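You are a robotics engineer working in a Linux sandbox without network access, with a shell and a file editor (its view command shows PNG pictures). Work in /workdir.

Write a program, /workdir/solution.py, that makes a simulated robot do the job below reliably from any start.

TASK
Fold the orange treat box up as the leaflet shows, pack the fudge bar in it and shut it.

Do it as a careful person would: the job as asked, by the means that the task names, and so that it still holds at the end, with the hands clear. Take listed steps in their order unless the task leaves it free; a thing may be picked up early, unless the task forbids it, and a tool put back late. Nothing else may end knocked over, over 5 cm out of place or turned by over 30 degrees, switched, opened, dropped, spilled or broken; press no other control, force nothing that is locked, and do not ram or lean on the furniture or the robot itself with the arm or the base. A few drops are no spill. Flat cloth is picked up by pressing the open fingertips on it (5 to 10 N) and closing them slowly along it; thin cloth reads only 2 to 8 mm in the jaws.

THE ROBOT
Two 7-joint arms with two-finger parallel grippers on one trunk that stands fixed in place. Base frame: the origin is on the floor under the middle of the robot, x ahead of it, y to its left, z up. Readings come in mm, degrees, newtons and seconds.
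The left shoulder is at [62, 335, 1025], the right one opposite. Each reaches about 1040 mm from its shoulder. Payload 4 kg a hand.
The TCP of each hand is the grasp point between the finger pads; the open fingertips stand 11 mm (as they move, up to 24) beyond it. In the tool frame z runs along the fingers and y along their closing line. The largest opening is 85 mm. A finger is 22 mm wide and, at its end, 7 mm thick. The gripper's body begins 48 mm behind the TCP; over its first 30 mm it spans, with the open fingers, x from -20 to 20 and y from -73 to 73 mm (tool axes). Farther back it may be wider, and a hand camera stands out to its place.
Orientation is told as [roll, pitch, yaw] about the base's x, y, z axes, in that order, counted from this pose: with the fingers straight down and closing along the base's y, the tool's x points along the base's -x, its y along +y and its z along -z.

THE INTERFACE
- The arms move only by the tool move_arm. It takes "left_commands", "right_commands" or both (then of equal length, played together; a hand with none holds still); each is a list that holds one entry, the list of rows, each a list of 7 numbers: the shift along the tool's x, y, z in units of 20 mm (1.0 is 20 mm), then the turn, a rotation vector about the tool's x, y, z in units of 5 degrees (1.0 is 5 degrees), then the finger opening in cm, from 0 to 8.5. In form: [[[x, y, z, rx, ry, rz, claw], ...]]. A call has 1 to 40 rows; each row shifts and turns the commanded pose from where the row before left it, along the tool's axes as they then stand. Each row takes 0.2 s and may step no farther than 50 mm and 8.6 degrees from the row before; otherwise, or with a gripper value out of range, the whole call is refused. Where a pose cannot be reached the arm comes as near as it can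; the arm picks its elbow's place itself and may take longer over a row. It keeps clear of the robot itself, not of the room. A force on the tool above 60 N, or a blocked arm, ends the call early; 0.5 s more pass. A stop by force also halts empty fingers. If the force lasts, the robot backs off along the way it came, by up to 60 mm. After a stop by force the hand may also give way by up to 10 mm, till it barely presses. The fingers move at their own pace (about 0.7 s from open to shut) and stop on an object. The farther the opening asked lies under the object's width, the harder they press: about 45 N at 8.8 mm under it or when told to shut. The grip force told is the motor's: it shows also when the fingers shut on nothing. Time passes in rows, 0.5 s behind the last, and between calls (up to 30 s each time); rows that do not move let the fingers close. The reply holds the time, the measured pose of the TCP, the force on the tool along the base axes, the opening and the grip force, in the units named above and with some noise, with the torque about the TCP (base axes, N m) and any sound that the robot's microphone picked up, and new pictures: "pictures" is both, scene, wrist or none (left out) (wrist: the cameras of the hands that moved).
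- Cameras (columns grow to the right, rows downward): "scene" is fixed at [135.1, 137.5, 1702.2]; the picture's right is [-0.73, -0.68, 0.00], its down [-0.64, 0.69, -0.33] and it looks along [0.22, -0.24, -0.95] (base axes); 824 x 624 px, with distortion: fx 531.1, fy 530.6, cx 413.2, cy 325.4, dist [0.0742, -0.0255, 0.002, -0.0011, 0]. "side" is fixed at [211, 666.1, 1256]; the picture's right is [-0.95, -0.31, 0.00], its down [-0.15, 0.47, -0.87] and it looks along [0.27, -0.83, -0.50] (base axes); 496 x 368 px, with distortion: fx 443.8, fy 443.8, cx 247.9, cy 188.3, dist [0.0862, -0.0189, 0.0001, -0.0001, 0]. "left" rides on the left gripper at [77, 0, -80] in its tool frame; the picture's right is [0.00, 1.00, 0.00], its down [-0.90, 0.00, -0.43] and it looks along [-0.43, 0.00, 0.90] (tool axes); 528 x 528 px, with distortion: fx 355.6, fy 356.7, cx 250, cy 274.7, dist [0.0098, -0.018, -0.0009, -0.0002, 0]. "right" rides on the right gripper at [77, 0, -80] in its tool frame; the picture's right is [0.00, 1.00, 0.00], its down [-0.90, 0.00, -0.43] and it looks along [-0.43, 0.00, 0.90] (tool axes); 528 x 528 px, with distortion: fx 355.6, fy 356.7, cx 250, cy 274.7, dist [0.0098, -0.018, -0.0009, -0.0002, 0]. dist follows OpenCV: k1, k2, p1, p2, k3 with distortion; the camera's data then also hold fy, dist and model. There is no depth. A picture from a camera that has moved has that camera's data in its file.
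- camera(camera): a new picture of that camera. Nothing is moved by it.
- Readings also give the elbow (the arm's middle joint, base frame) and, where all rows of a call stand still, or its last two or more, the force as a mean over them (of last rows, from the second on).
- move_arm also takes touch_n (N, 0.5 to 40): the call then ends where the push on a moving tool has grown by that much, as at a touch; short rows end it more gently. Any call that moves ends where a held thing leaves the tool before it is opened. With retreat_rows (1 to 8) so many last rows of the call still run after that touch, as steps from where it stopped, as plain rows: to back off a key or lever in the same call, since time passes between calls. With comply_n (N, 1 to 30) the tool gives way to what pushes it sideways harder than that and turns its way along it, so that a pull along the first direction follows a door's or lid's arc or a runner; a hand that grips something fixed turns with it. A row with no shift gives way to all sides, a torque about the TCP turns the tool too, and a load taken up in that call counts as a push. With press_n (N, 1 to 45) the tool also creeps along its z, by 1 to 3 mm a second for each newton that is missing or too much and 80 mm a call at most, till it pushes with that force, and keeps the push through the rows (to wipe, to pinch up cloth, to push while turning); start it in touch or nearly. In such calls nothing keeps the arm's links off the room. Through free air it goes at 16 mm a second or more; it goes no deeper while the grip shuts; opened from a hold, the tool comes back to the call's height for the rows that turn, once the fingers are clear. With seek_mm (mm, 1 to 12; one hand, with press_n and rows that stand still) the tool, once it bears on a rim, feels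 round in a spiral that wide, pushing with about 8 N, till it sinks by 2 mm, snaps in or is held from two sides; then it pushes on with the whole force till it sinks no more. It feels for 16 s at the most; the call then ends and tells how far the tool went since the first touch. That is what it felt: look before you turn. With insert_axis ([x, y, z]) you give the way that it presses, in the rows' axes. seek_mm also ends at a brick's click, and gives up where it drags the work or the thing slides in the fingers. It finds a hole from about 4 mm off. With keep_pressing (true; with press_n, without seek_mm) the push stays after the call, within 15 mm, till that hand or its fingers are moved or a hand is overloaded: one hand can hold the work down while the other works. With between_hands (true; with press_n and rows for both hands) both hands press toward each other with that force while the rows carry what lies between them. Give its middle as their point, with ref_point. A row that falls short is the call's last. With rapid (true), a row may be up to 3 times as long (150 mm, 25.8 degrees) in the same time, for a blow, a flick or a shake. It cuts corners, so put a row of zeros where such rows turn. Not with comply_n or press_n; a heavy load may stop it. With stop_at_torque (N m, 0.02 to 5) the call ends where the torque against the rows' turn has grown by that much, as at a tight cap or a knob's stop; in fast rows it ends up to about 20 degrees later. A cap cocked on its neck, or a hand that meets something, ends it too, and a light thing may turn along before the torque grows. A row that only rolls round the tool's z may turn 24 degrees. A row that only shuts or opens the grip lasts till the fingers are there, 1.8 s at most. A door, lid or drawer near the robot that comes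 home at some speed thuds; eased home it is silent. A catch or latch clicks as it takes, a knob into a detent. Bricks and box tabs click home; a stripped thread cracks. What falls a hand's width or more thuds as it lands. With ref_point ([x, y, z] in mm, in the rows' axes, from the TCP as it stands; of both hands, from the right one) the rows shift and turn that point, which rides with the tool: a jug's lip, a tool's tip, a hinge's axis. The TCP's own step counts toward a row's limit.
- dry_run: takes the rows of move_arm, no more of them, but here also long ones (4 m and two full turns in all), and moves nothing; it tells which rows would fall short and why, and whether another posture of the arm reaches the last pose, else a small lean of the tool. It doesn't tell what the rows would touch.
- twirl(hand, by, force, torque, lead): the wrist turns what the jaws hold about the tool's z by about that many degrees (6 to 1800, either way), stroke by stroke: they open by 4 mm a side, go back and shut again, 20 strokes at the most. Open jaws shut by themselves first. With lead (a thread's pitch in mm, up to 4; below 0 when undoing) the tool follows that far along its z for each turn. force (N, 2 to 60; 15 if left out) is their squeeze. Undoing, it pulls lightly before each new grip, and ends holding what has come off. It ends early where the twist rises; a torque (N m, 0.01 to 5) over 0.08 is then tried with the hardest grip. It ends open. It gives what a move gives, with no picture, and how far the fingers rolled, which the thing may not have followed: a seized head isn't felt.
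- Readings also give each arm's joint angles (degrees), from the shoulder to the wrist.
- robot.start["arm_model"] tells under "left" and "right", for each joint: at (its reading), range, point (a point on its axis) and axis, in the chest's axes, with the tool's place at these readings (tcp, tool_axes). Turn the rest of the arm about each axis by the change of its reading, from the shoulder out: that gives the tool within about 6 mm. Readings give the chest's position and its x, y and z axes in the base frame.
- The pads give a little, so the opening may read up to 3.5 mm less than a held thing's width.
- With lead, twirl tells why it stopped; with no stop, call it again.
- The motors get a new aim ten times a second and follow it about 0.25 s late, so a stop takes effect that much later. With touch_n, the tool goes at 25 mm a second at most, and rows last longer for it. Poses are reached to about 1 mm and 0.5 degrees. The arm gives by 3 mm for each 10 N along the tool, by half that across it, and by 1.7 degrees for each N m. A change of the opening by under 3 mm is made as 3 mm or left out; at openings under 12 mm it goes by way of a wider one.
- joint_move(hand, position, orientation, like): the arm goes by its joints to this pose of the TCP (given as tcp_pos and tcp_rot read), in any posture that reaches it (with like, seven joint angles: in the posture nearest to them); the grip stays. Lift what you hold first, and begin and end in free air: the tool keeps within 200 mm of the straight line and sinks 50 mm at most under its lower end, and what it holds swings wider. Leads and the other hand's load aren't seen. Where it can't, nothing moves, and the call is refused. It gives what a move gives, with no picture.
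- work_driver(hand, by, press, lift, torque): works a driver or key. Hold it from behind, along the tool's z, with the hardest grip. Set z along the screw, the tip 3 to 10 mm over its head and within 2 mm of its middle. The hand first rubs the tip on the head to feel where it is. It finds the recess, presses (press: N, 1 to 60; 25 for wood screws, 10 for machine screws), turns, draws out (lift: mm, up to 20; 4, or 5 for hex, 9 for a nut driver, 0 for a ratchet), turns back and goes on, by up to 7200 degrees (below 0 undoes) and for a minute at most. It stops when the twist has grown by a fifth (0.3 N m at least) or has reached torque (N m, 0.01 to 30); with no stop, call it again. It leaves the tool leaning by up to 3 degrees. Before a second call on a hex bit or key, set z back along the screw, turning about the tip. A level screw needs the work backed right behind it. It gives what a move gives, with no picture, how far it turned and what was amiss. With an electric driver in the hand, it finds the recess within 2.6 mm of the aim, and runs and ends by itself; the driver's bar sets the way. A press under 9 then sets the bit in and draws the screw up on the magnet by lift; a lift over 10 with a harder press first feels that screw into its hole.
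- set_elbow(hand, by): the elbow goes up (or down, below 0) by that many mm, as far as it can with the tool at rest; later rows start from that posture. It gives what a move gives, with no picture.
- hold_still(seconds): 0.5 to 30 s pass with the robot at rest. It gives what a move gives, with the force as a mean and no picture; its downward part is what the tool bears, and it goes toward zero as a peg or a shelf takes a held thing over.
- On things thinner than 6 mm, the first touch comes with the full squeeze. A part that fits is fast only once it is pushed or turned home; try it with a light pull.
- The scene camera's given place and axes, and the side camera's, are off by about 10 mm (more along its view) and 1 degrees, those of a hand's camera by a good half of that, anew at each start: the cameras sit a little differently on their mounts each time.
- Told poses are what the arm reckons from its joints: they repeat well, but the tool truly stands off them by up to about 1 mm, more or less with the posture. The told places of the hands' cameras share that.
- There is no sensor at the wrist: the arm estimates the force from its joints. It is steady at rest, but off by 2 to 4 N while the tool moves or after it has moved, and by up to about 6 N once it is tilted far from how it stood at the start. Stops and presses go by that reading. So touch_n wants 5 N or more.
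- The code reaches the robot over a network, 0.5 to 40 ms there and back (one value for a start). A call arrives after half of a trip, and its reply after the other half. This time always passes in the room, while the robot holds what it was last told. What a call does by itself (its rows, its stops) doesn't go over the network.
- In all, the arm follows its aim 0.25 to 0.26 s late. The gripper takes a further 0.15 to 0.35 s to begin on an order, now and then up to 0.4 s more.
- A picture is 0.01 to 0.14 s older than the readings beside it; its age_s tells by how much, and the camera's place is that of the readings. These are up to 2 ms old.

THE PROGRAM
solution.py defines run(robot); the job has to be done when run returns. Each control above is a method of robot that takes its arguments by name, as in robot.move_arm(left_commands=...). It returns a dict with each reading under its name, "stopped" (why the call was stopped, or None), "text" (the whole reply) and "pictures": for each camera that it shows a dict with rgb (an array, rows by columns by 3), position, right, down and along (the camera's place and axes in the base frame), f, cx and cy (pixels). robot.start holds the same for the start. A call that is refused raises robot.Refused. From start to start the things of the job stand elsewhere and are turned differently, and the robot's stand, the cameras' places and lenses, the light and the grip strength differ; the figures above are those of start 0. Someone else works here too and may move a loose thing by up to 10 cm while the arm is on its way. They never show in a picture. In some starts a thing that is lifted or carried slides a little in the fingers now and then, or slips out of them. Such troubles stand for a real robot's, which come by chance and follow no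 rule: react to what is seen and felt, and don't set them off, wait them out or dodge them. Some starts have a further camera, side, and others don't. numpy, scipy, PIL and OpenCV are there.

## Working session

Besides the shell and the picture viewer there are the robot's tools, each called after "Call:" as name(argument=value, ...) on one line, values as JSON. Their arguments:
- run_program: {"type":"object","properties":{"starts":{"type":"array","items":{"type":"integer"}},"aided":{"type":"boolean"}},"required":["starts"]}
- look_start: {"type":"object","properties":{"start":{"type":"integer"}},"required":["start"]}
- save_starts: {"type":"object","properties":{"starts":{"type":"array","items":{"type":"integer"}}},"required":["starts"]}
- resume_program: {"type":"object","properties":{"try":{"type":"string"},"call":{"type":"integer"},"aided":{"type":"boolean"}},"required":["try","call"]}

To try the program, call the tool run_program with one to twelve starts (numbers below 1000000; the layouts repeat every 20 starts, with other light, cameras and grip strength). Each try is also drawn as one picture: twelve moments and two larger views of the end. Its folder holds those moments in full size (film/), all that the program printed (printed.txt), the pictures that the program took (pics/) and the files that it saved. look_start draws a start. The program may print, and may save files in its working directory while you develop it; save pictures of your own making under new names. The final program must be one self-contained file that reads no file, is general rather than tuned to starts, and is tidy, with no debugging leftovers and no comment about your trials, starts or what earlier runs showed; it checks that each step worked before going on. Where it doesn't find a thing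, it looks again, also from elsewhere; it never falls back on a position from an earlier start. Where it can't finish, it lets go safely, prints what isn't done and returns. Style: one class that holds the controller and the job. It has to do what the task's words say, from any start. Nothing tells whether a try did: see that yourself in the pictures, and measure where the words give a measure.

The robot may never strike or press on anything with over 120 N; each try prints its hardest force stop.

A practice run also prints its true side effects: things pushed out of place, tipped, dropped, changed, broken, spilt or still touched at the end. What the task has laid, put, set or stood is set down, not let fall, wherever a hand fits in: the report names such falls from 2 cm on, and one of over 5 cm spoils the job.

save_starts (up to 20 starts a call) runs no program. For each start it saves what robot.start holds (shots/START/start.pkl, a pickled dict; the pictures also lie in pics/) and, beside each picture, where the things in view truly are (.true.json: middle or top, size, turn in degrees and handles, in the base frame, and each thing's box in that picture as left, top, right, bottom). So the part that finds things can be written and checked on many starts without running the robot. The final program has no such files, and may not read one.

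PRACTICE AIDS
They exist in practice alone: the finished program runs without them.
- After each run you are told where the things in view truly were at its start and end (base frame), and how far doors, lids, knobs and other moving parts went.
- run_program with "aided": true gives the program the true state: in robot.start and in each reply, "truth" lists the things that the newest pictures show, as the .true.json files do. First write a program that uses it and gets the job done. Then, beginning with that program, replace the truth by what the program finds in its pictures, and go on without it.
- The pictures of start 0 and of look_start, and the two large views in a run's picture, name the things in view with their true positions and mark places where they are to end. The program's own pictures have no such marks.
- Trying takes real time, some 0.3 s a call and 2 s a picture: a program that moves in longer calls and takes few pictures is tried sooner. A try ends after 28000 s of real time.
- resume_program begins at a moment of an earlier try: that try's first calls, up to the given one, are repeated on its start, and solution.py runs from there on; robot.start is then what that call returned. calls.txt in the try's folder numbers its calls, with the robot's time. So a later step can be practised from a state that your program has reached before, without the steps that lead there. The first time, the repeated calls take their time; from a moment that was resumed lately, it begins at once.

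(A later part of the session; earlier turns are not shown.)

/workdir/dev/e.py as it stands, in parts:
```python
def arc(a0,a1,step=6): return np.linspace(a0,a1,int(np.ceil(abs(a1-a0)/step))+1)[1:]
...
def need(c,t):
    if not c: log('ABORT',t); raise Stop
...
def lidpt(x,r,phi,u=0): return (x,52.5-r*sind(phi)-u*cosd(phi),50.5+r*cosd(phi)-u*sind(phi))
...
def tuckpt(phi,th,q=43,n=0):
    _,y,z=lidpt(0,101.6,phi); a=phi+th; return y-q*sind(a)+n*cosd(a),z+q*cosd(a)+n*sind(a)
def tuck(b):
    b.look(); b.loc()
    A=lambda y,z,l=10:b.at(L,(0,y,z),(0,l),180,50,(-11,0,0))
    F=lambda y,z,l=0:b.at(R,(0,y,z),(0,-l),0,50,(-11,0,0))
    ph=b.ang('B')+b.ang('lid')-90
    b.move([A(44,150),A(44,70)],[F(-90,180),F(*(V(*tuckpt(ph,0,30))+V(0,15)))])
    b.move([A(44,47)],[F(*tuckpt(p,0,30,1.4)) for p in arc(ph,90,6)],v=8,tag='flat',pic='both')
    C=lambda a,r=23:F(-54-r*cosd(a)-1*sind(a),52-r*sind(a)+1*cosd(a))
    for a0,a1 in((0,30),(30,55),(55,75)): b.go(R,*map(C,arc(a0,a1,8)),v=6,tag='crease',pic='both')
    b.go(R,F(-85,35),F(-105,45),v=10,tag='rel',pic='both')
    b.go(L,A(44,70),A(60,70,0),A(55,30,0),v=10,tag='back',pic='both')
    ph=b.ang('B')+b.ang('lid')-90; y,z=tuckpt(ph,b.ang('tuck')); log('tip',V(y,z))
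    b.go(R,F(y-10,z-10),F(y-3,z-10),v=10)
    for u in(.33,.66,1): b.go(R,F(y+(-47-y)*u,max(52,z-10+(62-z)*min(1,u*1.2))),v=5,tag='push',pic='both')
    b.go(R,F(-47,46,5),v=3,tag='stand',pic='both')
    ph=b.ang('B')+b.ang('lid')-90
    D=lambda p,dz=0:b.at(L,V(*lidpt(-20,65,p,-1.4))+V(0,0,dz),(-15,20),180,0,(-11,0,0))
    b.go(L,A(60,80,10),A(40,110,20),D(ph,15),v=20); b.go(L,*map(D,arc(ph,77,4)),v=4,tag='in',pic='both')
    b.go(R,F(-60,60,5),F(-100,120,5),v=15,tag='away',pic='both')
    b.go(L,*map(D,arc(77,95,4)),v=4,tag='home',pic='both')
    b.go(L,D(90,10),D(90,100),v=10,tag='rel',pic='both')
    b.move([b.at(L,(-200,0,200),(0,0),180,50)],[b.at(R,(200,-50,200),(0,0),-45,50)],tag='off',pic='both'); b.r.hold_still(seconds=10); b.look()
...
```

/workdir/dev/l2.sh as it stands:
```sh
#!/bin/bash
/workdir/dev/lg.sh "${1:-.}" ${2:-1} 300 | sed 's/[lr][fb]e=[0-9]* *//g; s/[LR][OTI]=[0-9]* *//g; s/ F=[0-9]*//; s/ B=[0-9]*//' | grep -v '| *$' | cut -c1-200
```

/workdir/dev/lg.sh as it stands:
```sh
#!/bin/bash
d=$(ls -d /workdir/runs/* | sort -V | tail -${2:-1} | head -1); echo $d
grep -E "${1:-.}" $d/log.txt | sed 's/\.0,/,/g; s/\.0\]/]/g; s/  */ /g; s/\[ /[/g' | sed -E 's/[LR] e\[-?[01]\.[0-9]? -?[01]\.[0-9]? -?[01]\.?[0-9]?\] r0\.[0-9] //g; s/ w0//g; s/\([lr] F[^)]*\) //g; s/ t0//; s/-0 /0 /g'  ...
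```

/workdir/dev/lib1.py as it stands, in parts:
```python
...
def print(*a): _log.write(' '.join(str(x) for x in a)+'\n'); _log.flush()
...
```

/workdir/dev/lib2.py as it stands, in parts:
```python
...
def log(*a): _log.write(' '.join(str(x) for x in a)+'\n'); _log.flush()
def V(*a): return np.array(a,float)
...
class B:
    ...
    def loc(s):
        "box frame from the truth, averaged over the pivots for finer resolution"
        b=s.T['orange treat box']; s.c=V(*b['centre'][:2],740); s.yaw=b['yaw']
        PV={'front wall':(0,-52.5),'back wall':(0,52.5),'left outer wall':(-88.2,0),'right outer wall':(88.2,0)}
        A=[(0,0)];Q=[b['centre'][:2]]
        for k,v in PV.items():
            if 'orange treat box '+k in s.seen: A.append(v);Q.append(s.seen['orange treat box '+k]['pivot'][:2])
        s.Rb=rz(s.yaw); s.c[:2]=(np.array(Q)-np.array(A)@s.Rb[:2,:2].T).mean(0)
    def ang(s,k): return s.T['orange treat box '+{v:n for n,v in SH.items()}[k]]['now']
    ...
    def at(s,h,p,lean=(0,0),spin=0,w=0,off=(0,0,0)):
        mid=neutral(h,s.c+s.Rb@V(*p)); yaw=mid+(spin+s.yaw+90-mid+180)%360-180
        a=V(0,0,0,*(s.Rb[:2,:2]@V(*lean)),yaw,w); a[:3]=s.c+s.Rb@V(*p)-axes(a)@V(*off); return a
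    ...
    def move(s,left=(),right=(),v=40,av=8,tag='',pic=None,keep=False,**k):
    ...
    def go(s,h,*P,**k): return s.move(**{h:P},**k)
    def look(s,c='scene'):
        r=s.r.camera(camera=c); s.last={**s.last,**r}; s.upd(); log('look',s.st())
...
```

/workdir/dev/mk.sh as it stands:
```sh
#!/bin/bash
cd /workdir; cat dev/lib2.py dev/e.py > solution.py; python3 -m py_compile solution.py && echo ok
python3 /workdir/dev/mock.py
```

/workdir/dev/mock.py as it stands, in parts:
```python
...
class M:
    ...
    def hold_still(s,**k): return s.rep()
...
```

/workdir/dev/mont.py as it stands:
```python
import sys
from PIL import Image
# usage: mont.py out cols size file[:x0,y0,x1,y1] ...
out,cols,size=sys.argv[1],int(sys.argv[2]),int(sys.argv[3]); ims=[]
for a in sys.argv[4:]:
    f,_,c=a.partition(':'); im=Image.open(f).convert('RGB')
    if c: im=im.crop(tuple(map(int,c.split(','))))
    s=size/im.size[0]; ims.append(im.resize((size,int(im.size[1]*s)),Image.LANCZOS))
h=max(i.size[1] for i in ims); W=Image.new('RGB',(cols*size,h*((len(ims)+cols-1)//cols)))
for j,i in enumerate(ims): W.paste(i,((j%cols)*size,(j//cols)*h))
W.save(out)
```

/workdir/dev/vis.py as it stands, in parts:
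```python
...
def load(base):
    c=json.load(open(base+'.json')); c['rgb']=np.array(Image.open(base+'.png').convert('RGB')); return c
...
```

```bash
cd /workdir; dev/l2.sh
```

```text
/workdir/runs/039_start1
left [474.4 74.6 817.1 -45.3 -0.9 186. 3. ] [73. 38.7 23.8 132.5 -58.5 -27. -2.5]
right [476. -74.3 817.7 -44.6 -1. -183.8 3. ] [92.6 48.9 56.4 134.1 10.5 -15.7 -72.9]
1 rel J[94 40 56 133 13 -6 -71] R e[0.6 0.3 -1. ] r0.5 F[2 1 0] w20 | box[-1 0 1] 1 lid=43 lw=95 rw=86
2 away R e[0.2 -1.4 -2.5] r0.2 F[0 0 1] w20 | box[-1 -1 1] 0 lid=43 lw=95 rw=86
 J [73 39 24 133 -59 -27 -3] [18 28 -3 95 2 56 -21]
4 hook R e[0.5 -0.9 -2.8] r0.6 F[0 1 1] w24 | box[-1 -1 1] 0 lid=43 lw=95 rw=86
5 rel J[81 33 34 132 -75 -15 17] F[0 1 0] w20 | box[-1 -1 2] 0 lid=42 lw=86 rw=86
6 away F[1 0 1] w20 | box[-1 -1 2] 0 lid=42 lw=86 rw=86
 J [55 36 55 97 -32 65 8] [35 28 10 102 -25 47 -100]
7 lid R e[-0.2 -0.6 -3.2] r0.6 F[1 -1 1] w36 | box[-1 -1 2] 0 t1 lid=63 lw=88 rw=88 tuck=2
8 lid R e[0.4 -0.7 -2.7] r0.6 F[-1 1 2] w39 | box[-1 -2 1] 0 lid=87 lw=88 rw=88 tuck=2
9 rel R e[-0.3 -1.2 -2.1] r0.6 F[1 0 -2] w39 | box[-1 -2 1] 0 lid=62 lw=88 rw=88
10 off R e[-0.6 -0.9 -2.3] r0.4 F[0 1 1] w49 | box[-1 -2 1] 0 lid=62 lw=88 rw=88
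look box[-1 -2 1] 0 lid=62 lw=88 rw=88
12 flat L e[0.1 -1.3 5.6] r0.4 F[-1 -2 11] w51 F[1 0 4] w49 | box[0 1 1] 0 lid=88 lw=88 rw=88 tuck=4
13 crease R e[-0.5 -2.3 1.5] r0.4 F[1 -3 8] w50 | box[0 1 1] 0 lid=87 lw=88 rw=88 tuck=25
14 crease R e[-1.2 -3.2 2. ] r0.3 F[3 -6 8] w50 | box[0 2 1] 0 lid=86 lw=88 rw=88 tuck=44
15 crease R e[-1.7 -5.7 4. ] r0.2 F[2 -10 11] w50 | box[-1 4 1] 0 lid=86 lw=88 rw=88 tuck=51
16 rel F[1 0 -1] w49 | box[-1 4 1] 0 lid=80 lw=88 rw=88 tuck=23
17 back F[2 1 1] w50 | box[-1 1 1] 0 lid=66 lw=88 rw=88 tuck=23
tip [-84.2 89.6]
19 push R e[-0.9 -4.1 -1.7] r0.2 F[1 -8 2] w49 | box[-2 4 2] 0 t1 lid=64 lw=88 rw=88 tuck=44
20 push R e[-0.9 -3. -1.5] r0.1 F[2 -6 1] w49 | box[-2 4 2] 0 lid=60 lw=88 rw=88 tuck=76
21 push R e[-0.8 -2.4 -1.9] r0.1 F[0 -6 2] w49 GAP8 | box[-1 3 1] 0 lid=57 lw=87 rw=87 tuck=98
22 stand R e[-1. -1.4 4. ] r0.5 F[2 -5 10] w50 GAP11 | box[-2 3 1] 0 lid=57 lw=87 rw=87 tuck=98
24 in L e[-0.2 4.3 14. ] r0.7 F[-2 4 24] | box[-2 6 1] 0 lid=67 lw=88 rw=88 tuck=97
25 away F[0 -1 0] w49 | box[-2 6 1] 0 lid=68 lw=88 rw=88 tuck=92
26 home L e[-0. 9.1 32. ] r1.2 F[-7 4 52] | box[-2 6 1] 0 lid=74 lw=88 rw=88 tuck=84
27 rel F[0 0 0] | box[-2 2 1] 0 lid=66 lw=88 rw=88 tuck=55
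28 off F[0 2 0] w50 R e[-0.7 -2. -1.1] r0.2 F[1 0 0] w49 | box[-2 2 1] 0 lid=66 lw=88 rw=88 tuck=55
look box[-2 2 1] 0 lid=66 lw=88 rw=88 tuck=55
```

```bash
cd /workdir; python3 - <<'E'
s=open('dev/e.py').read()
i=s.index("    ph=b.ang('B')+b.ang('lid')-90; y,z=tuckpt(ph,b.ang('tuck'))"); 
s=s[:i]+'''def tuck2(b):
    b.look(); b.loc()
    A=lambda y,z,l=10:b.at(L,(0,y,z),(0,l),180,50,(-11,0,0))
    F=lambda y,z,l=0:b.at(R,(0,y,z),(0,-l),0,50,(-11,0,0))
    ph=b.ang('B')+b.ang('lid')-90; y,z=tuckpt(ph,b.ang('tuck')); log('tip',V(y,z))
    b.go(R,F(y-10,z-10),F(y-3,z-10),v=10); b.go(L,A(52,30,0),v=5)
    for u in(.33,.66,1): b.go(R,F(y+(-43-y)*u,max(54,z-10+(60-z)*min(1,u*1.2))),v=5,tag='push',pic='both')
    b.go(R,F(-43,46,6),v=3,tag='stand',pic='both')
    ph=b.ang('B')+b.ang('lid')-90
    D=lambda p,dz=0:b.at(L,V(*lidpt(-20,65,p,-1.4))+V(0,0,dz),(-15,20),180,0,(-11,0,0))
    b.go(L,A(60,80,10),A(40,110,20),D(ph,15),v=20)
    for a0,a1 in((ph,66),(66,73)): b.go(L,*map(D,arc(a0,a1,4)),v=4,tag='in',pic='both')
    need(b.last['left_wrist_force'][2]<12,'jam')
    b.go(R,F(-55,54,5),F(-100,120,5),v=15,tag='away',pic='both')
    b.go(L,*map(D,arc(73,95,4)),v=4,tag='home',pic='both')
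    b.go(L,D(90,10),D(90,100),v=10,tag='rel',pic='both')
    b.move([b.at(L,(-200,0,200),(0,0),180,50)],[b.at(R,(200,-50,200),(0,0),-45,50)],tag='off',pic='both'); b.r.hold_still(seconds=20); b.look()
def run(robot):
    b=B(robot); b.loc()
    try: tuck2(b)
    except Stop: pass
'''
open('dev/e.py','w').write(s)
E
LID=64 dev/mk.sh; sed -n '179,183p' runs/039_start1/calls.txt
```

```text
ok
mock ok 2  GAP-18 | 4 push GAP15 | 5 push GAP2 | 6 stand GAP4
179 401.3 s move_arm
180 403.1 s move_arm
181 405.6 s move_arm
182 407.2 s move_arm
183 408.5 s move_arm
```

Call:
resume_program(try="039_start1", call=181, aided=true)

```text
start 1: the program ran to its end; ended at 420 s after 10 calls; force stops 0; side effects: treat box front is still touched; treat box lid is still touched; treat box flap is still touched; picture: runs/040_start1/film.png
truly, at the start (base frame, mm): orange treat box middle [427.0, -17.0, 741.0], turned -173.0 degrees; fudge bar middle [330.0, 290.0, 751.0], turned 151.0 degrees; orange treat box inside top [427.0, -21.0, 743.0], turned -173.0 degrees; orange treat box back wall middle [436.0, -94.0, 741.0], turned to -0.0 degrees (shut 90.0, open 0.0); orange treat box lid middle [446.0, -168.0, 741.0], turned to -0.0 degrees (shut 90.0, open 0.0); orange treat box left back ear middle [543.0, -79.0, 741.0], turned to 0.0 degrees (shut 90.0, open 0.0); orange treat box left lid wing middle [540.0, -158.0, 741.0], turned to 0.0 degrees (shut 90.0, open 0.0); orange treat box right back ear middle [330.0, -106.0, 741.0], turned to 0.0 degrees (shut 90.0, open 0.0); orange treat box right lid wing middle [352.0, -181.0, 741.0], turned to 0.0 degrees (shut 90.0, open 0.0); orange treat box tuck flap middle [454.0, -240.0, 741.0], turned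 to -0.0 degrees (shut 90.0, open 0.0); orange treat box left outer wall middle [539.0, -3.0, 741.0], turned to -0.0 degrees (shut 90.0, open 0.0); orange treat box left front ear middle [524.0, 71.0, 741.0], turned to -0.0 degrees (shut 90.0, open 0.0); orange treat box right outer wall middle [315.0, -31.0, 741.0], turned to -0.0 degrees (shut 90.0, open 0.0); orange treat box front wall middle [417.0, 59.0, 741.0], turned to 0.0 degrees (shut 90.0, open 0.0); orange treat box left wall top middle [567.0, 0.0, 741.0], turned to 0.0 degrees (shut 90.0, open 0.0); orange treat box right wall top middle [287.0, -35.0, 741.0], turned to -0.0 degrees (shut 90.0, open 0.0)
truly, at the end (base frame, mm): orange treat box middle [505.0, 2.0, 741.0], turned -89.0 degrees; fudge bar middle [496.0, 2.0, 754.0], turned 92.0 degrees; orange treat box tuck flap middle [458.0, 1.0, 811.0], turned to 95.3 degrees (shut 90.0, open 0.0); orange treat box lid middle [511.0, 2.0, 811.0], turned to 67.1 degrees (shut 90.0, open 0.0); orange treat box front wall middle [451.0, 1.0, 766.0], turned to 87.9 degrees (shut 90.0, open 0.0); orange treat box left lid wing middle [502.0, 79.0, 795.0], turned to 87.7 degrees (shut 90.0, open 0.0); orange treat box left wall top middle [504.0, 87.0, 790.0], turned to 91.1 degrees (shut 90.0, open 0.0); orange treat box left inner wall middle [504.0, 83.0, 766.0], turned to 88.1 degrees (shut 90.0, open 0.0); orange treat box back wall middle [558.0, 2.0, 766.0], turned to 89.2 degrees (shut 90.0, open 0.0); orange treat box left outer wall middle [504.0, 90.0, 766.0], turned to 89.4 degrees (shut 90.0, open 0.0); orange treat box left front ear middle [473.0, 86.0, 765.0], turned to 89.4 degrees (shut 90.0, open 0.0); orange treat box left back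 ear middle [534.0, 87.0, 765.0], turned to 89.4 degrees (shut 90.0, open 0.0); orange treat box right front ear middle [475.0, -84.0, 765.0], turned to 89.4 degrees (shut 90.0, open 0.0); orange treat box right lid wing middle [504.0, -76.0, 795.0], turned to 87.7 degrees (shut 90.0, open 0.0); orange treat box right wall top middle [506.0, -84.0, 790.0], turned to 92.2 degrees (shut 90.0, open 0.0); orange treat box right inner wall middle [506.0, -80.0, 766.0], turned to 86.9 degrees (shut 90.0, open 0.0)
truly, parts that move: orange treat box back wall turns from 90 (shut) to 0 (open) degrees: -0 at the start, -0 to 91.7 on the way, 89.2 at the end; orange treat box lid turns from 90 (shut) to 0 (open) degrees: -0 at the start, -0 to 87.6 on the way, 67.1 at the end; orange treat box left back ear turns from 90 (shut) to 0 (open) degrees: 0 at the start, 0 to 89.4 on the way, 89.4 at the end; orange treat box left lid wing turns from 90 (shut) to 0 (open) degrees: 0 at the start, 0 to 94.6 on the way, 87.7 at the end; orange treat box right back ear turns from 90 (shut) to 0 (open) degrees: 0 at the start, 0 to 0 on the way, 0 at the end; orange treat box right lid wing turns from 90 (shut) to 0 (open) degrees: 0 at the start, 0 to 94.8 on the way, 87.7 at the end; orange treat box tuck flap turns from 90 (shut) to 0 (open) degrees: -0 at the start, -0 to 104.7 on the way, 95.3 at the end; orange treat box left outer wall turns from 90 (shut) to 0 (open) degrees: -0 at the start, -0 to 89.4 on the way, 89.4 at the end
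```

```bash
cd /workdir; dev/l2.sh
```

```text
/workdir/runs/040_start1
left [555.3 3.1 768.4 0.5 0. 181. 50. ] [35.1 53.1 4. 71.6 -4.2 55.9 -31.3]
right [374.6 -0.3 783.5 -0.3 -0. 0.7 49. ] [25.2 42.6 -32.7 102.5 32. 44.3 106.2]
look box[0 0 1] 0 lid=66 lw=88 rw=88 tuck=23
tip [-84.2 89.6]
3 push R e[-0.9 -5.1 -0.1] r0.7 F[1 -9 2] w49 | box[-1 2 2] 0 t1 lid=63 lw=88 rw=88 tuck=51
4 push R e[-0.6 -3. -0.7] r0.6 F[1 -6 1] w49 | box[0 1 1] 0 lid=59 lw=87 rw=87 tuck=85
5 push R e[-0.4 -14.2 1.9] r0.5 F[-1 -7 1] w49 GAP2 | box[0 0 1] 0 lid=58 lw=87 rw=87 tuck=90 right hand out of reach, approached as far as the arm can: row 2 (row 2: the arm would meet the other arm;
6 stand R e[-0.6 -1.7 4.5] r0.1 F[2 -10 11] w50 GAP13 | box[0 1 1] 0 lid=57 lw=87 rw=87 tuck=105
8 in L e[0.5 2.6 5.4] r0.3 F[-1 1 10] | box[0 14 1] 0 lid=67 lw=88 rw=88 tuck=96
9 in L e[0.5 5.4 12.4] r0.6 F[-3 3 21] | box[0 14 1] 0 lid=67 lw=88 rw=88 tuck=95
ABORT jam
```

```bash
cd /workdir; ls runs/040_start1/pics | tr '\n' ' '; ls runs/040_start1/film | tr '\n' ' '; grep -h "out of reach" runs/040_start1/log.txt | sed 's/.*right hand out/right hand out/'; f=$(ls runs/040_start1/pics/*_right.png | tail -2); g=$(ls runs/040_start1/pics/*_scene.png | tail -3 | head -2); python3 dev/mont.py dev/m.png 3 440 $f $(ls runs/040_start1/pics/*_left.png | tail -1) $(for x in $g; do echo $x:330,130,680,480; done)
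```

```text
231_left.json 231_left.png 231_scene.json 231_scene.png 232_scene.json 232_scene.png 235_right.json 235_right.png 235_scene.json 235_scene.png 236_right.json 236_right.png 236_scene.json 236_scene.png 237_right.json 237_right.png 237_scene.json 237_scene.png 238_right.json 238_right.png 238_scene.json 238_scene.png 240_left.json 240_left.png 240_scene.json 240_scene.png 241_left.json 241_left.png 241_scene.json 241_scene.png 00_357s.png 01_376s.png 02_397s.png 03_406s.png 04_406s.png 05_409s.png 06_411s.png 07_412s.png 08_414s.png 09_419s.png 10_420s.png 11_420s.png right hand out of reach, approached as far as the arm can: row 2 (row 2: the arm would meet the other arm; short by 5.0 mm and 0.0 degrees)
```

View /workdir/dev/m.png

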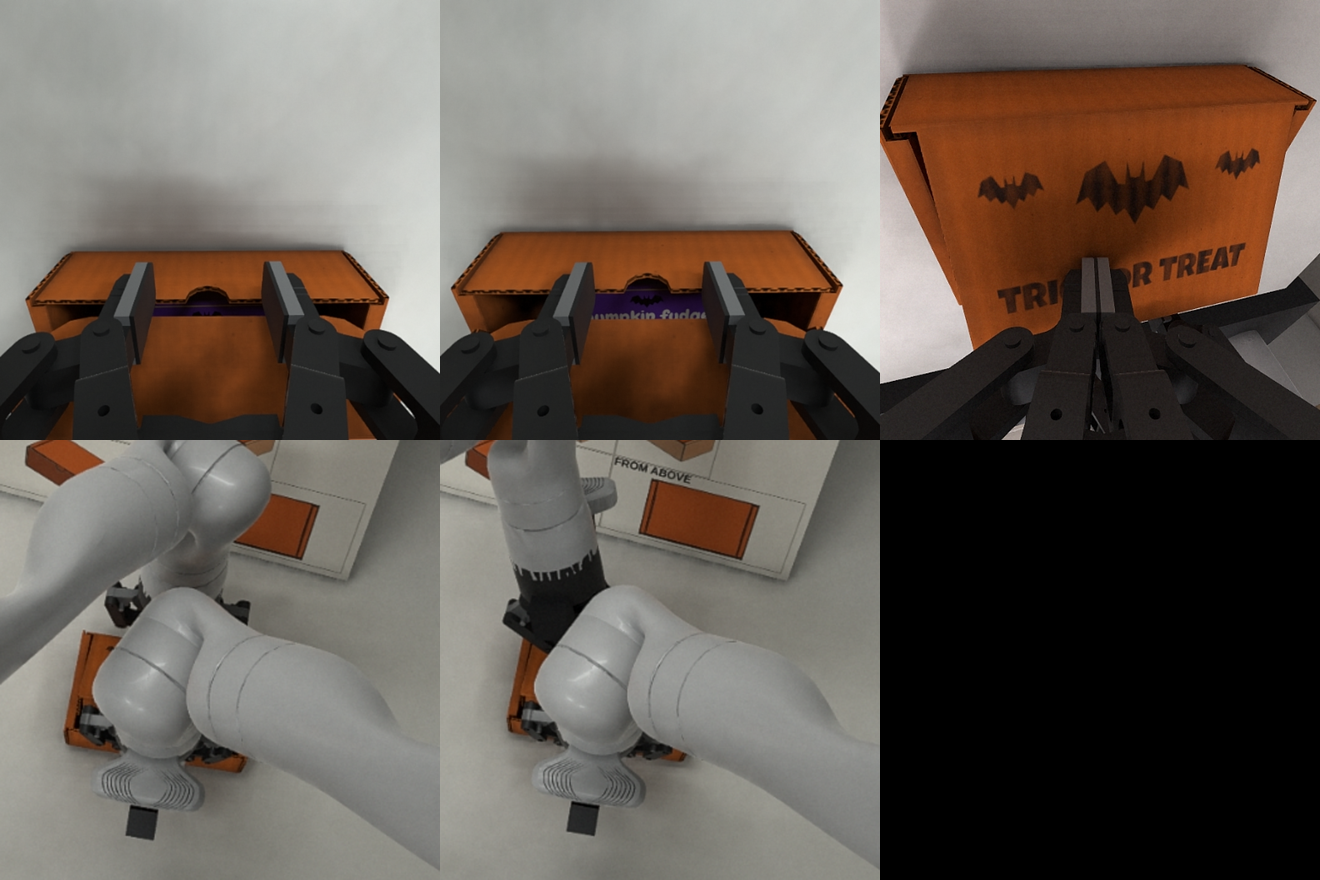

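```bash
cd /workdir; python3 - <<'E'
s=open('dev/e.py').read()
s=s.replace("b.go(R,F(y-10,z-10),F(y-3,z-10),v=10); b.go(L,A(52,30,0),v=5)","b.go(L,A(52,42,12),v=5); b.go(R,F(y-10,z-10),F(y-3,z-10),v=10)")
s=s.replace("b.go(R,F(-43,46,6),v=3,tag='stand',pic='both')","b.go(R,F(-44,44,0),v=3,tag='stand',pic='both')")
s=s.replace("b.go(L,A(60,80,10),A(40,110,20),D(ph,15),v=20)","b.go(L,A(60,45,12),tag='free',pic='both'); b.go(L,A(60,80,15),A(40,110,20),D(ph,15),v=20,tag='over',pic='both')")
s=s.replace("for a0,a1 in((ph,66),(66,73))","for a0,a1 in((ph,62),(62,67),(67,73))")
open('dev/e.py','w').write(s)
E
LID=64 dev/mk.sh
```

```text
ok
mock ok 8 over GAP8 | 9 in GAP9 | 10 in GAP11 | 11 in GAP11
```

Call:
resume_program(try="039_start1", call=181, aided=true)

```text
start 1: the program ran to its end; ended at 452 s after 18 calls; force stops 0; side effects: none; picture: runs/041_start1/film.png
truly, at the start (base frame, mm): orange treat box middle [427.0, -17.0, 741.0], turned -173.0 degrees; fudge bar middle [330.0, 290.0, 751.0], turned 151.0 degrees; orange treat box inside top [427.0, -21.0, 743.0], turned -173.0 degrees; orange treat box back wall middle [436.0, -94.0, 741.0], turned to -0.0 degrees (shut 90.0, open 0.0); orange treat box lid middle [446.0, -168.0, 741.0], turned to -0.0 degrees (shut 90.0, open 0.0); orange treat box left back ear middle [543.0, -79.0, 741.0], turned to 0.0 degrees (shut 90.0, open 0.0); orange treat box left lid wing middle [540.0, -158.0, 741.0], turned to 0.0 degrees (shut 90.0, open 0.0); orange treat box right back ear middle [330.0, -106.0, 741.0], turned to 0.0 degrees (shut 90.0, open 0.0); orange treat box right lid wing middle [352.0, -181.0, 741.0], turned to 0.0 degrees (shut 90.0, open 0.0); orange treat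 box tuck flap middle [454.0, -240.0, 741.0], turned to -0.0 degrees (shut 90.0, open 0.0); orange treat box left outer wall middle [539.0, -3.0, 741.0], turned to -0.0 degrees (shut 90.0, open 0.0); orange treat box left front ear middle [524.0, 71.0, 741.0], turned to -0.0 degrees (shut 90.0, open 0.0); orange treat box right outer wall middle [315.0, -31.0, 741.0], turned to -0.0 degrees (shut 90.0, open 0.0); orange treat box front wall middle [417.0, 59.0, 741.0], turned to 0.0 degrees (shut 90.0, open 0.0); orange treat box left wall top middle [567.0, 0.0, 741.0], turned to 0.0 degrees (shut 90.0, open 0.0); orange treat box right wall top middle [287.0, -35.0, 741.0], turned to -0.0 degrees (shut 90.0, open 0.0)
truly, at the end (base frame, mm): orange treat box middle [491.0, 2.0, 741.0], turned -89.0 degrees; fudge bar middle [483.0, 2.0, 754.0], turned 92.0 degrees; orange treat box inside top [495.0, 2.0, 743.0], turned -89.0 degrees; orange treat box left wall top middle [489.0, 87.0, 790.0], turned to 91.1 degrees (shut 90.0, open 0.0); orange treat box right wall top middle [493.0, -83.0, 790.0], turned to 92.2 degrees (shut 90.0, open 0.0); orange treat box left outer wall middle [489.0, 91.0, 766.0], turned to 89.4 degrees (shut 90.0, open 0.0); orange treat box left lid wing middle [490.0, 80.0, 771.0], turned to 88.6 degrees (shut 90.0, open 0.0); orange treat box left inner wall middle [489.0, 84.0, 766.0], turned to 88.1 degrees (shut 90.0, open 0.0); orange treat box right front ear middle [462.0, -83.0, 765.0], turned to 89.4 degrees (shut 90.0, open 0.0); orange treat box right outer wall middle [493.0, -86.0, 766.0], turned to 89.4 degrees (shut 90.0, open 0.0); orange treat box right lid wing middle [493.0, -75.0, 771.0], turned to 88.6 degrees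 (shut 90.0, open 0.0); orange treat box right inner wall middle [492.0, -79.0, 766.0], turned to 86.9 degrees (shut 90.0, open 0.0); orange treat box lid middle [492.0, 2.0, 788.0], turned to 91.5 degrees (shut 90.0, open 0.0); orange treat box front wall middle [438.0, 1.0, 766.0], turned to 89.3 degrees (shut 90.0, open 0.0); orange treat box tuck flap middle [441.0, 1.0, 765.0], turned to 87.9 degrees (shut 90.0, open 0.0); orange treat box back wall middle [543.0, 3.0, 766.0], turned to 91.1 degrees (shut 90.0, open 0.0)
truly, parts that move: orange treat box back wall turns from 90 (shut) to 0 (open) degrees: -0 at the start, -0 to 91.5 on the way, 91.1 at the end; orange treat box lid turns from 90 (shut) to 0 (open) degrees: -0 at the start, -0 to 91.5 on the way, 91.5 at the end; orange treat box left back ear turns from 90 (shut) to 0 (open) degrees: 0 at the start, 0 to 89.4 on the way, 89.4 at the end; orange treat box left lid wing turns from 90 (shut) to 0 (open) degrees: 0 at the start, 0 to 88.6 on the way, 88.6 at the end; orange treat box right back ear turns from 90 (shut) to 0 (open) degrees: 0 at the start, 0 to 0 on the way, 0 at the end; orange treat box right lid wing turns from 90 (shut) to 0 (open) degrees: 0 at the start, 0 to 88.6 on the way, 88.6 at the end; orange treat box tuck flap turns from 90 (shut) to 0 (open) degrees: -0 at the start, -0 to 110 on the way, 87.9 at the end; orange treat box left outer wall turns from 90 (shut) to 0 (open) degrees: -0 at the start, -0 to 89.4 on the way, 89.4 at the end
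```

```bash
cd /workdir; dev/l2.sh
```

```text
/workdir/runs/041_start1
left [555.3 3.1 768.4 0.5 0. 181. 50. ] [35.1 53.1 4. 71.6 -4.2 55.9 -31.3]
right [374.6 -0.3 783.5 -0.3 -0. 0.7 49. ] [25.2 42.6 -32.7 102.5 32. 44.3 106.2]
look box[0 0 1] 0 lid=66 lw=88 tuck=23
tip [-84.2 89.6]
3 push R e[-0.5 -4.9 0. ] r0.7 F[2 -9 2] w49 | box[-1 2 2] 0 lid=63 lw=88 rw=88 tuck=51
4 push R e[-0.3 -2.2 -0.5] r0.6 F[1 -6 0] w49 | box[0 1 1] 0 lid=59 lw=87 rw=87 tuck=87
5 push F[0 -5 2] w49 | box[0 0 1] 0 lid=56 lw=87 rw=87 tuck=109
6 stand R e[-0.5 -0.8 5.6] r0.1 F[2 -4 14] w50 | box[0 0 1] 0 lid=57 lw=87 rw=87 tuck=109
7 free F[1 0 0] w50 | box[0 0 1] 0 lid=57 lw=87 rw=87 tuck=109
8 over F[0 1 0] GAP10 | box[0 0 1] 0 lid=57 lw=87 rw=87 tuck=109
9 in F[-1 0 4] GAP11 | box[0 0 1] 0 lid=61 lw=88 rw=88 tuck=110
10 in F[1 1 4] GAP11 | box[0 0 1] 0 lid=66 lw=88 rw=88 tuck=110
11 in L e[-0. 1.8 2.9] r0.5 F[1 0 7] GAP11 | box[0 0 1] 0 lid=70 lw=88 rw=88 tuck=109
12 away F[1 0 -3] w49 | box[0 0 1] 0 lid=72 lw=88 rw=88 tuck=100
13 home L e[0.1 1.3 11. ] r0.5 F[-5 -3 23] | box[0 0 1] 0 lid=92 lw=89 rw=89 tuck=88
14 rel L e[-0.5 0.2 -1. ] r0.3 F[-1 -1 0] | box[0 0 1] 0 lid=92 lw=89 rw=89 tuck=88
15 off F[1 2 0] w50 F[1 0 -1] w49 | box[0 0 1] 0 lid=92 lw=89 rw=89 tuck=88
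look box[0 0 1] 0 lid=92 lw=89 rw=89 tuck=88
```

View /workdir/runs/041_start1/film.png

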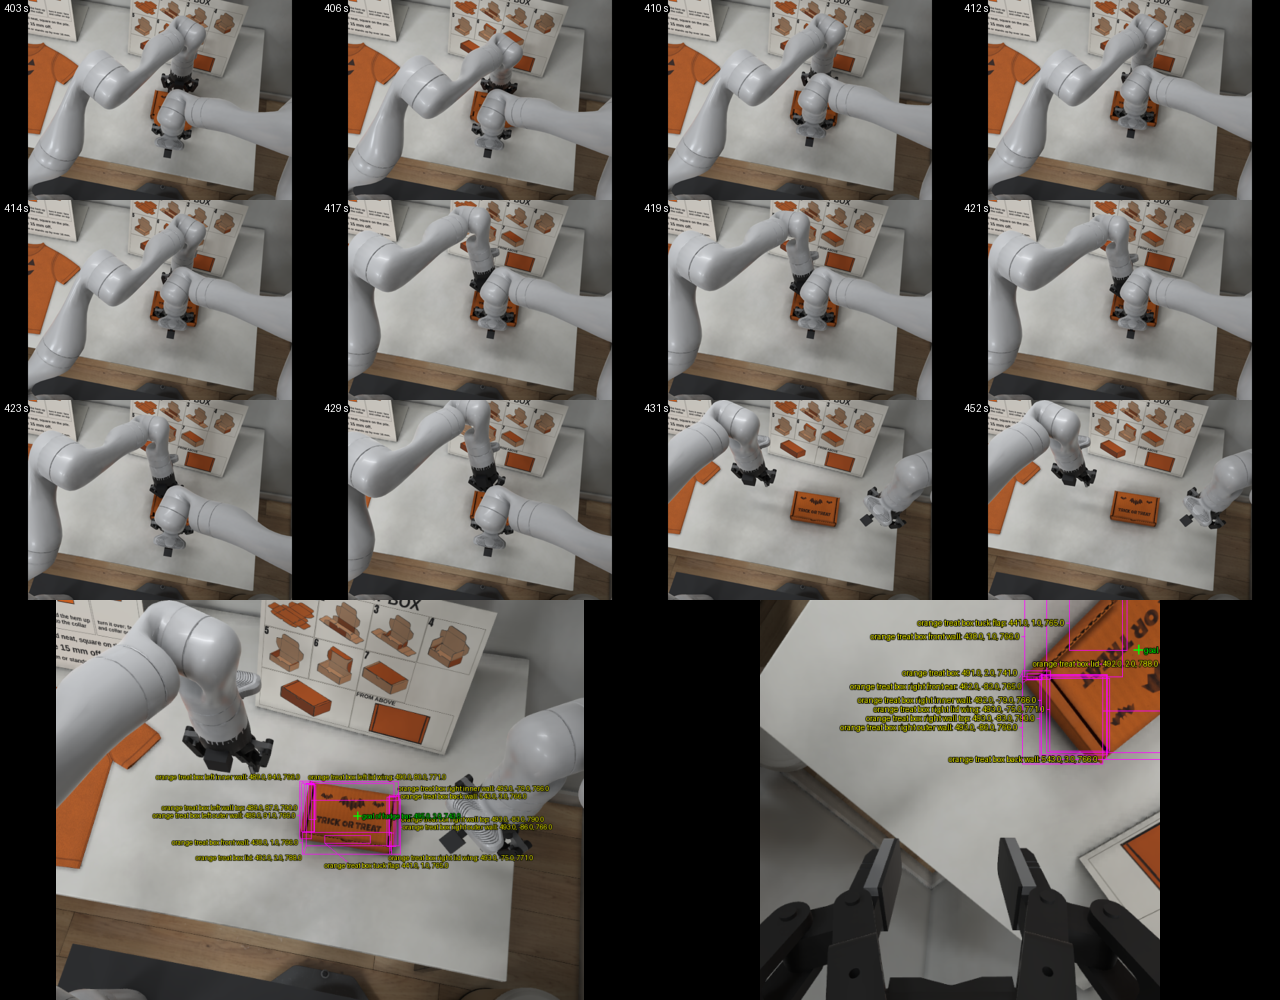

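```bash
cd /workdir; cp dev/e.py dev/e_041.py
```

```text
(no output)
```

```bash
cd /workdir; python3 dev/top.py; python3 - <<'E'
import json,pickle
for i in range(20):
    s=pickle.load(open(f'/workdir/shots/{i}/start.pkl','rb'))
    t={}
    for sub in('scene','left','right','side'):
        try:
            for x in json.load(open(f'/workdir/shots/{i}/pics/000_{sub}.true.json'))['things']: t.setdefault(x['name'],x)
        except FileNotFoundError: pass
    print(i,t['orange treat box']['size'],t['fudge bar']['size'],t['fudge bar']['yaw'],s['chest position'],list(s['pictures']),s['pictures']['scene']['position'],s['pictures']['left']['rgb'].shape[:2],round(s['pictures']['left']['f']),s['pictures']['scene']['rgb'].shape[:2],[k for k in t if 'orange treat' not in k and k not in('fudge bar','box leaflet')])
E
```

```text
0 [315.0, -154.0] -102.0 [336.0, 173.0, 751.0] [751.0, -116.0, 873.0] -96.0
1 [427.0, -17.0] -173.0 [330.0, 290.0, 751.0] None None
2 [418.0, -176.0] -68.0 [420.0, 129.0, 751.0] None None
3 [341.0, -127.0] -80.0 [342.0, 154.0, 751.0] None None
4 [529.0, -191.0] 23.0 [330.0, 88.0, 751.0] None None
5 [442.0, -63.0] 150.0 [441.0, 186.0, 751.0] None None
6 [465.0, -168.0] 22.0 [415.0, 212.0, 751.0] None None
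7 [414.0, -85.0] -133.0 [373.0, 108.0, 751.0] None None
8 [435.0, -151.0] 148.0 [403.0, 123.0, 751.0] None None
9 [502.0, -31.0] -20.0 [432.0, 211.0, 751.0] None None
10 [423.0, -167.0] -113.0 [473.0, 133.0, 751.0] None None
11 [528.0, -183.0] 20.0 [494.0, 157.0, 751.0] None None
12 [522.0, -157.0] 160.0 [377.0, 115.0, 751.0] None None
13 [379.0, -68.0] -106.0 [404.0, 180.0, 751.0] [805.0, -103.0, 873.0] -94.0
14 [528.0, -181.0] -138.0 [509.0, 34.0, 751.0] None None
15 [505.0, -191.0] -60.0 [626.0, 51.0, 751.0] None None
16 [420.0, -231.0] -105.0 [494.0, 78.0, 751.0] None None
17 [388.0, -152.0] -115.0 [362.0, 124.0, 751.0] None None
18 [502.0, -103.0] -156.0 [429.0, 62.0, 751.0] None None
19 [438.0, -155.0] -63.0 [450.0, 88.0, 751.0] None None
0 [176.0, 105.0, 3.0] [100.0, 48.0, 22.0] -146.0 [0.0, 0.0, 1024.9] ['scene', 'right', 'left', 'side'] [ 135.1  137.5 1702.2] (528, 528) 356 (624, 824) []
1 [176.0, 105.0, 3.0] [100.0, 48.0, 22.0] 151.0 [-0.1, -0.1, 1024.7] ['scene', 'right', 'left', 'side'] [ 157.9    3.8 1748. ] (528, 528) 356 (624, 824) []
2 [176.0, 105.0, 3.0] [100.0, 48.0, 22.0] -156.0 [-0.0, -0.1, 1024.8] ['scene', 'right', 'left', 'side'] [ 318.4  -91.7 1720.2] (528, 528) 356 (624, 824) []
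3 [176.0, 105.0, 3.0] [100.0, 48.0, 22.0] 25.0 [-0.0, 0.1, 1024.5] ['scene', 'right', 'left', 'side'] [ 220.6   -8.4 1735.8] (528, 528) 356 (624, 824) []
4 [176.0, 105.0, 3.0] [100.0, 48.0, 22.0] -55.0 [-0.1, 0.0, 1024.8] ['scene', 'right', 'left', 'side'] [ 325.   35. 1732.] (528, 528) 356 (624, 824) []
5 [176.0, 105.0, 3.0] [100.0, 48.0, 22.0] -56.0 [0.1, 0.0, 1024.8] ['scene', 'right', 'left', 'side'] [ 281.2  195.7 1726.5] (528, 528) 356 (624, 824) ['orange pumpkin t-shirt']
6 [176.0, 105.0, 3.0] [100.0, 48.0, 22.0] 29.0 [-0.0, 0.0, 1024.7] ['scene', 'right', 'left', 'side'] [ 221.7   14.7 1702.7] (528, 528) 356 (624, 824) []
7 [176.0, 105.0, 3.0] [100.0, 48.0, 22.0] 106.0 [-0.1, 0.1, 1024.8] ['scene', 'right', 'left', 'side'] [ 184.2   70.7 1706.4] (528, 528) 356 (624, 824) []
8 [176.0, 105.0, 3.0] [100.0, 48.0, 22.0] 153.0 [0.0, -0.1, 1024.9] ['scene', 'right', 'left', 'side'] [ 224.1  -64.7 1733.3] (528, 528) 356 (624, 824) []
9 [176.0, 105.0, 3.0] [100.0, 48.0, 22.0] -139.0 [-0.1, 0.2, 1024.9] ['scene', 'right', 'left', 'side'] [ 330.2  194.2 1696.5] (528, 528) 356 (624, 824) []
10 [176.0, 105.0, 3.0] [100.0, 48.0, 22.0] -99.0 [-0.1, 0.1, 1024.7] ['scene', 'right', 'left', 'side'] [ 297.  -140.4 1727.7] (528, 528) 356 (624, 824) []
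11 [176.0, 105.0, 3.0] [100.0, 48.0, 22.0] -50.0 [-0.1, 0.1, 1024.7] ['scene', 'right', 'left', 'side'] [ 227.5   98.2 1673.2] (528, 528) 356 (624, 824) []
12 [176.0, 105.0, 3.0] [100.0, 48.0, 22.0] -16.0 [-0.1, -0.1, 1025.0] ['scene', 'right', 'left', 'side'] [ 346.7  -43.4 1747.2] (528, 528) 356 (624, 824) []
13 [176.0, 105.0, 3.0] [100.0, 48.0, 22.0] 131.0 [0.0, 0.2, 1024.7] ['scene', 'right', 'left', 'side'] [ 177.5  209.4 1669.9] (528, 528) 356 (624, 824) []
14 [176.0, 105.0, 3.0] [100.0, 48.0, 22.0] 74.0 [0.2, -0.1, 1024.9] ['scene', 'right', 'left', 'side'] [ 386.4  -53.4 1721.9] (528, 528) 356 (624, 824) []
15 [176.0, 105.0, 3.0] [100.0, 48.0, 22.0] 37.0 [0.0, -0.2, 1024.8] ['scene', 'right', 'left', 'side'] [ 230.5  -98.4 1614. ] (528, 528) 356 (624, 824) []
16 [176.0, 105.0, 3.0] [100.0, 48.0, 22.0] 147.0 [-0.0, -0.1, 1024.8] ['scene', 'right', 'left', 'side'] [ 361.4 -222.8 1709.7] (528, 528) 356 (624, 824) []
17 [176.0, 105.0, 3.0] [100.0, 48.0, 22.0] -52.0 [0.1, -0.1, 1024.8] ['scene', 'right', 'left', 'side'] [ 133.8   -3.  1679.8] (528, 528) 356 (624, 824) []
18 [176.0, 105.0, 3.0] [100.0, 48.0, 22.0] 164.0 [-0.0, -0.1, 1024.6] ['scene', 'right', 'left', 'side'] [ 175.5 -135.3 1683.2] (528, 528) 356 (624, 824) []
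19 [176.0, 105.0, 3.0] [100.0, 48.0, 22.0] 68.0 [-0.0, -0.0, 1024.8] ['scene', 'right', 'left', 'side'] [ 306.9   23.4 1690.3] (528, 528) 356 (624, 824) []
```

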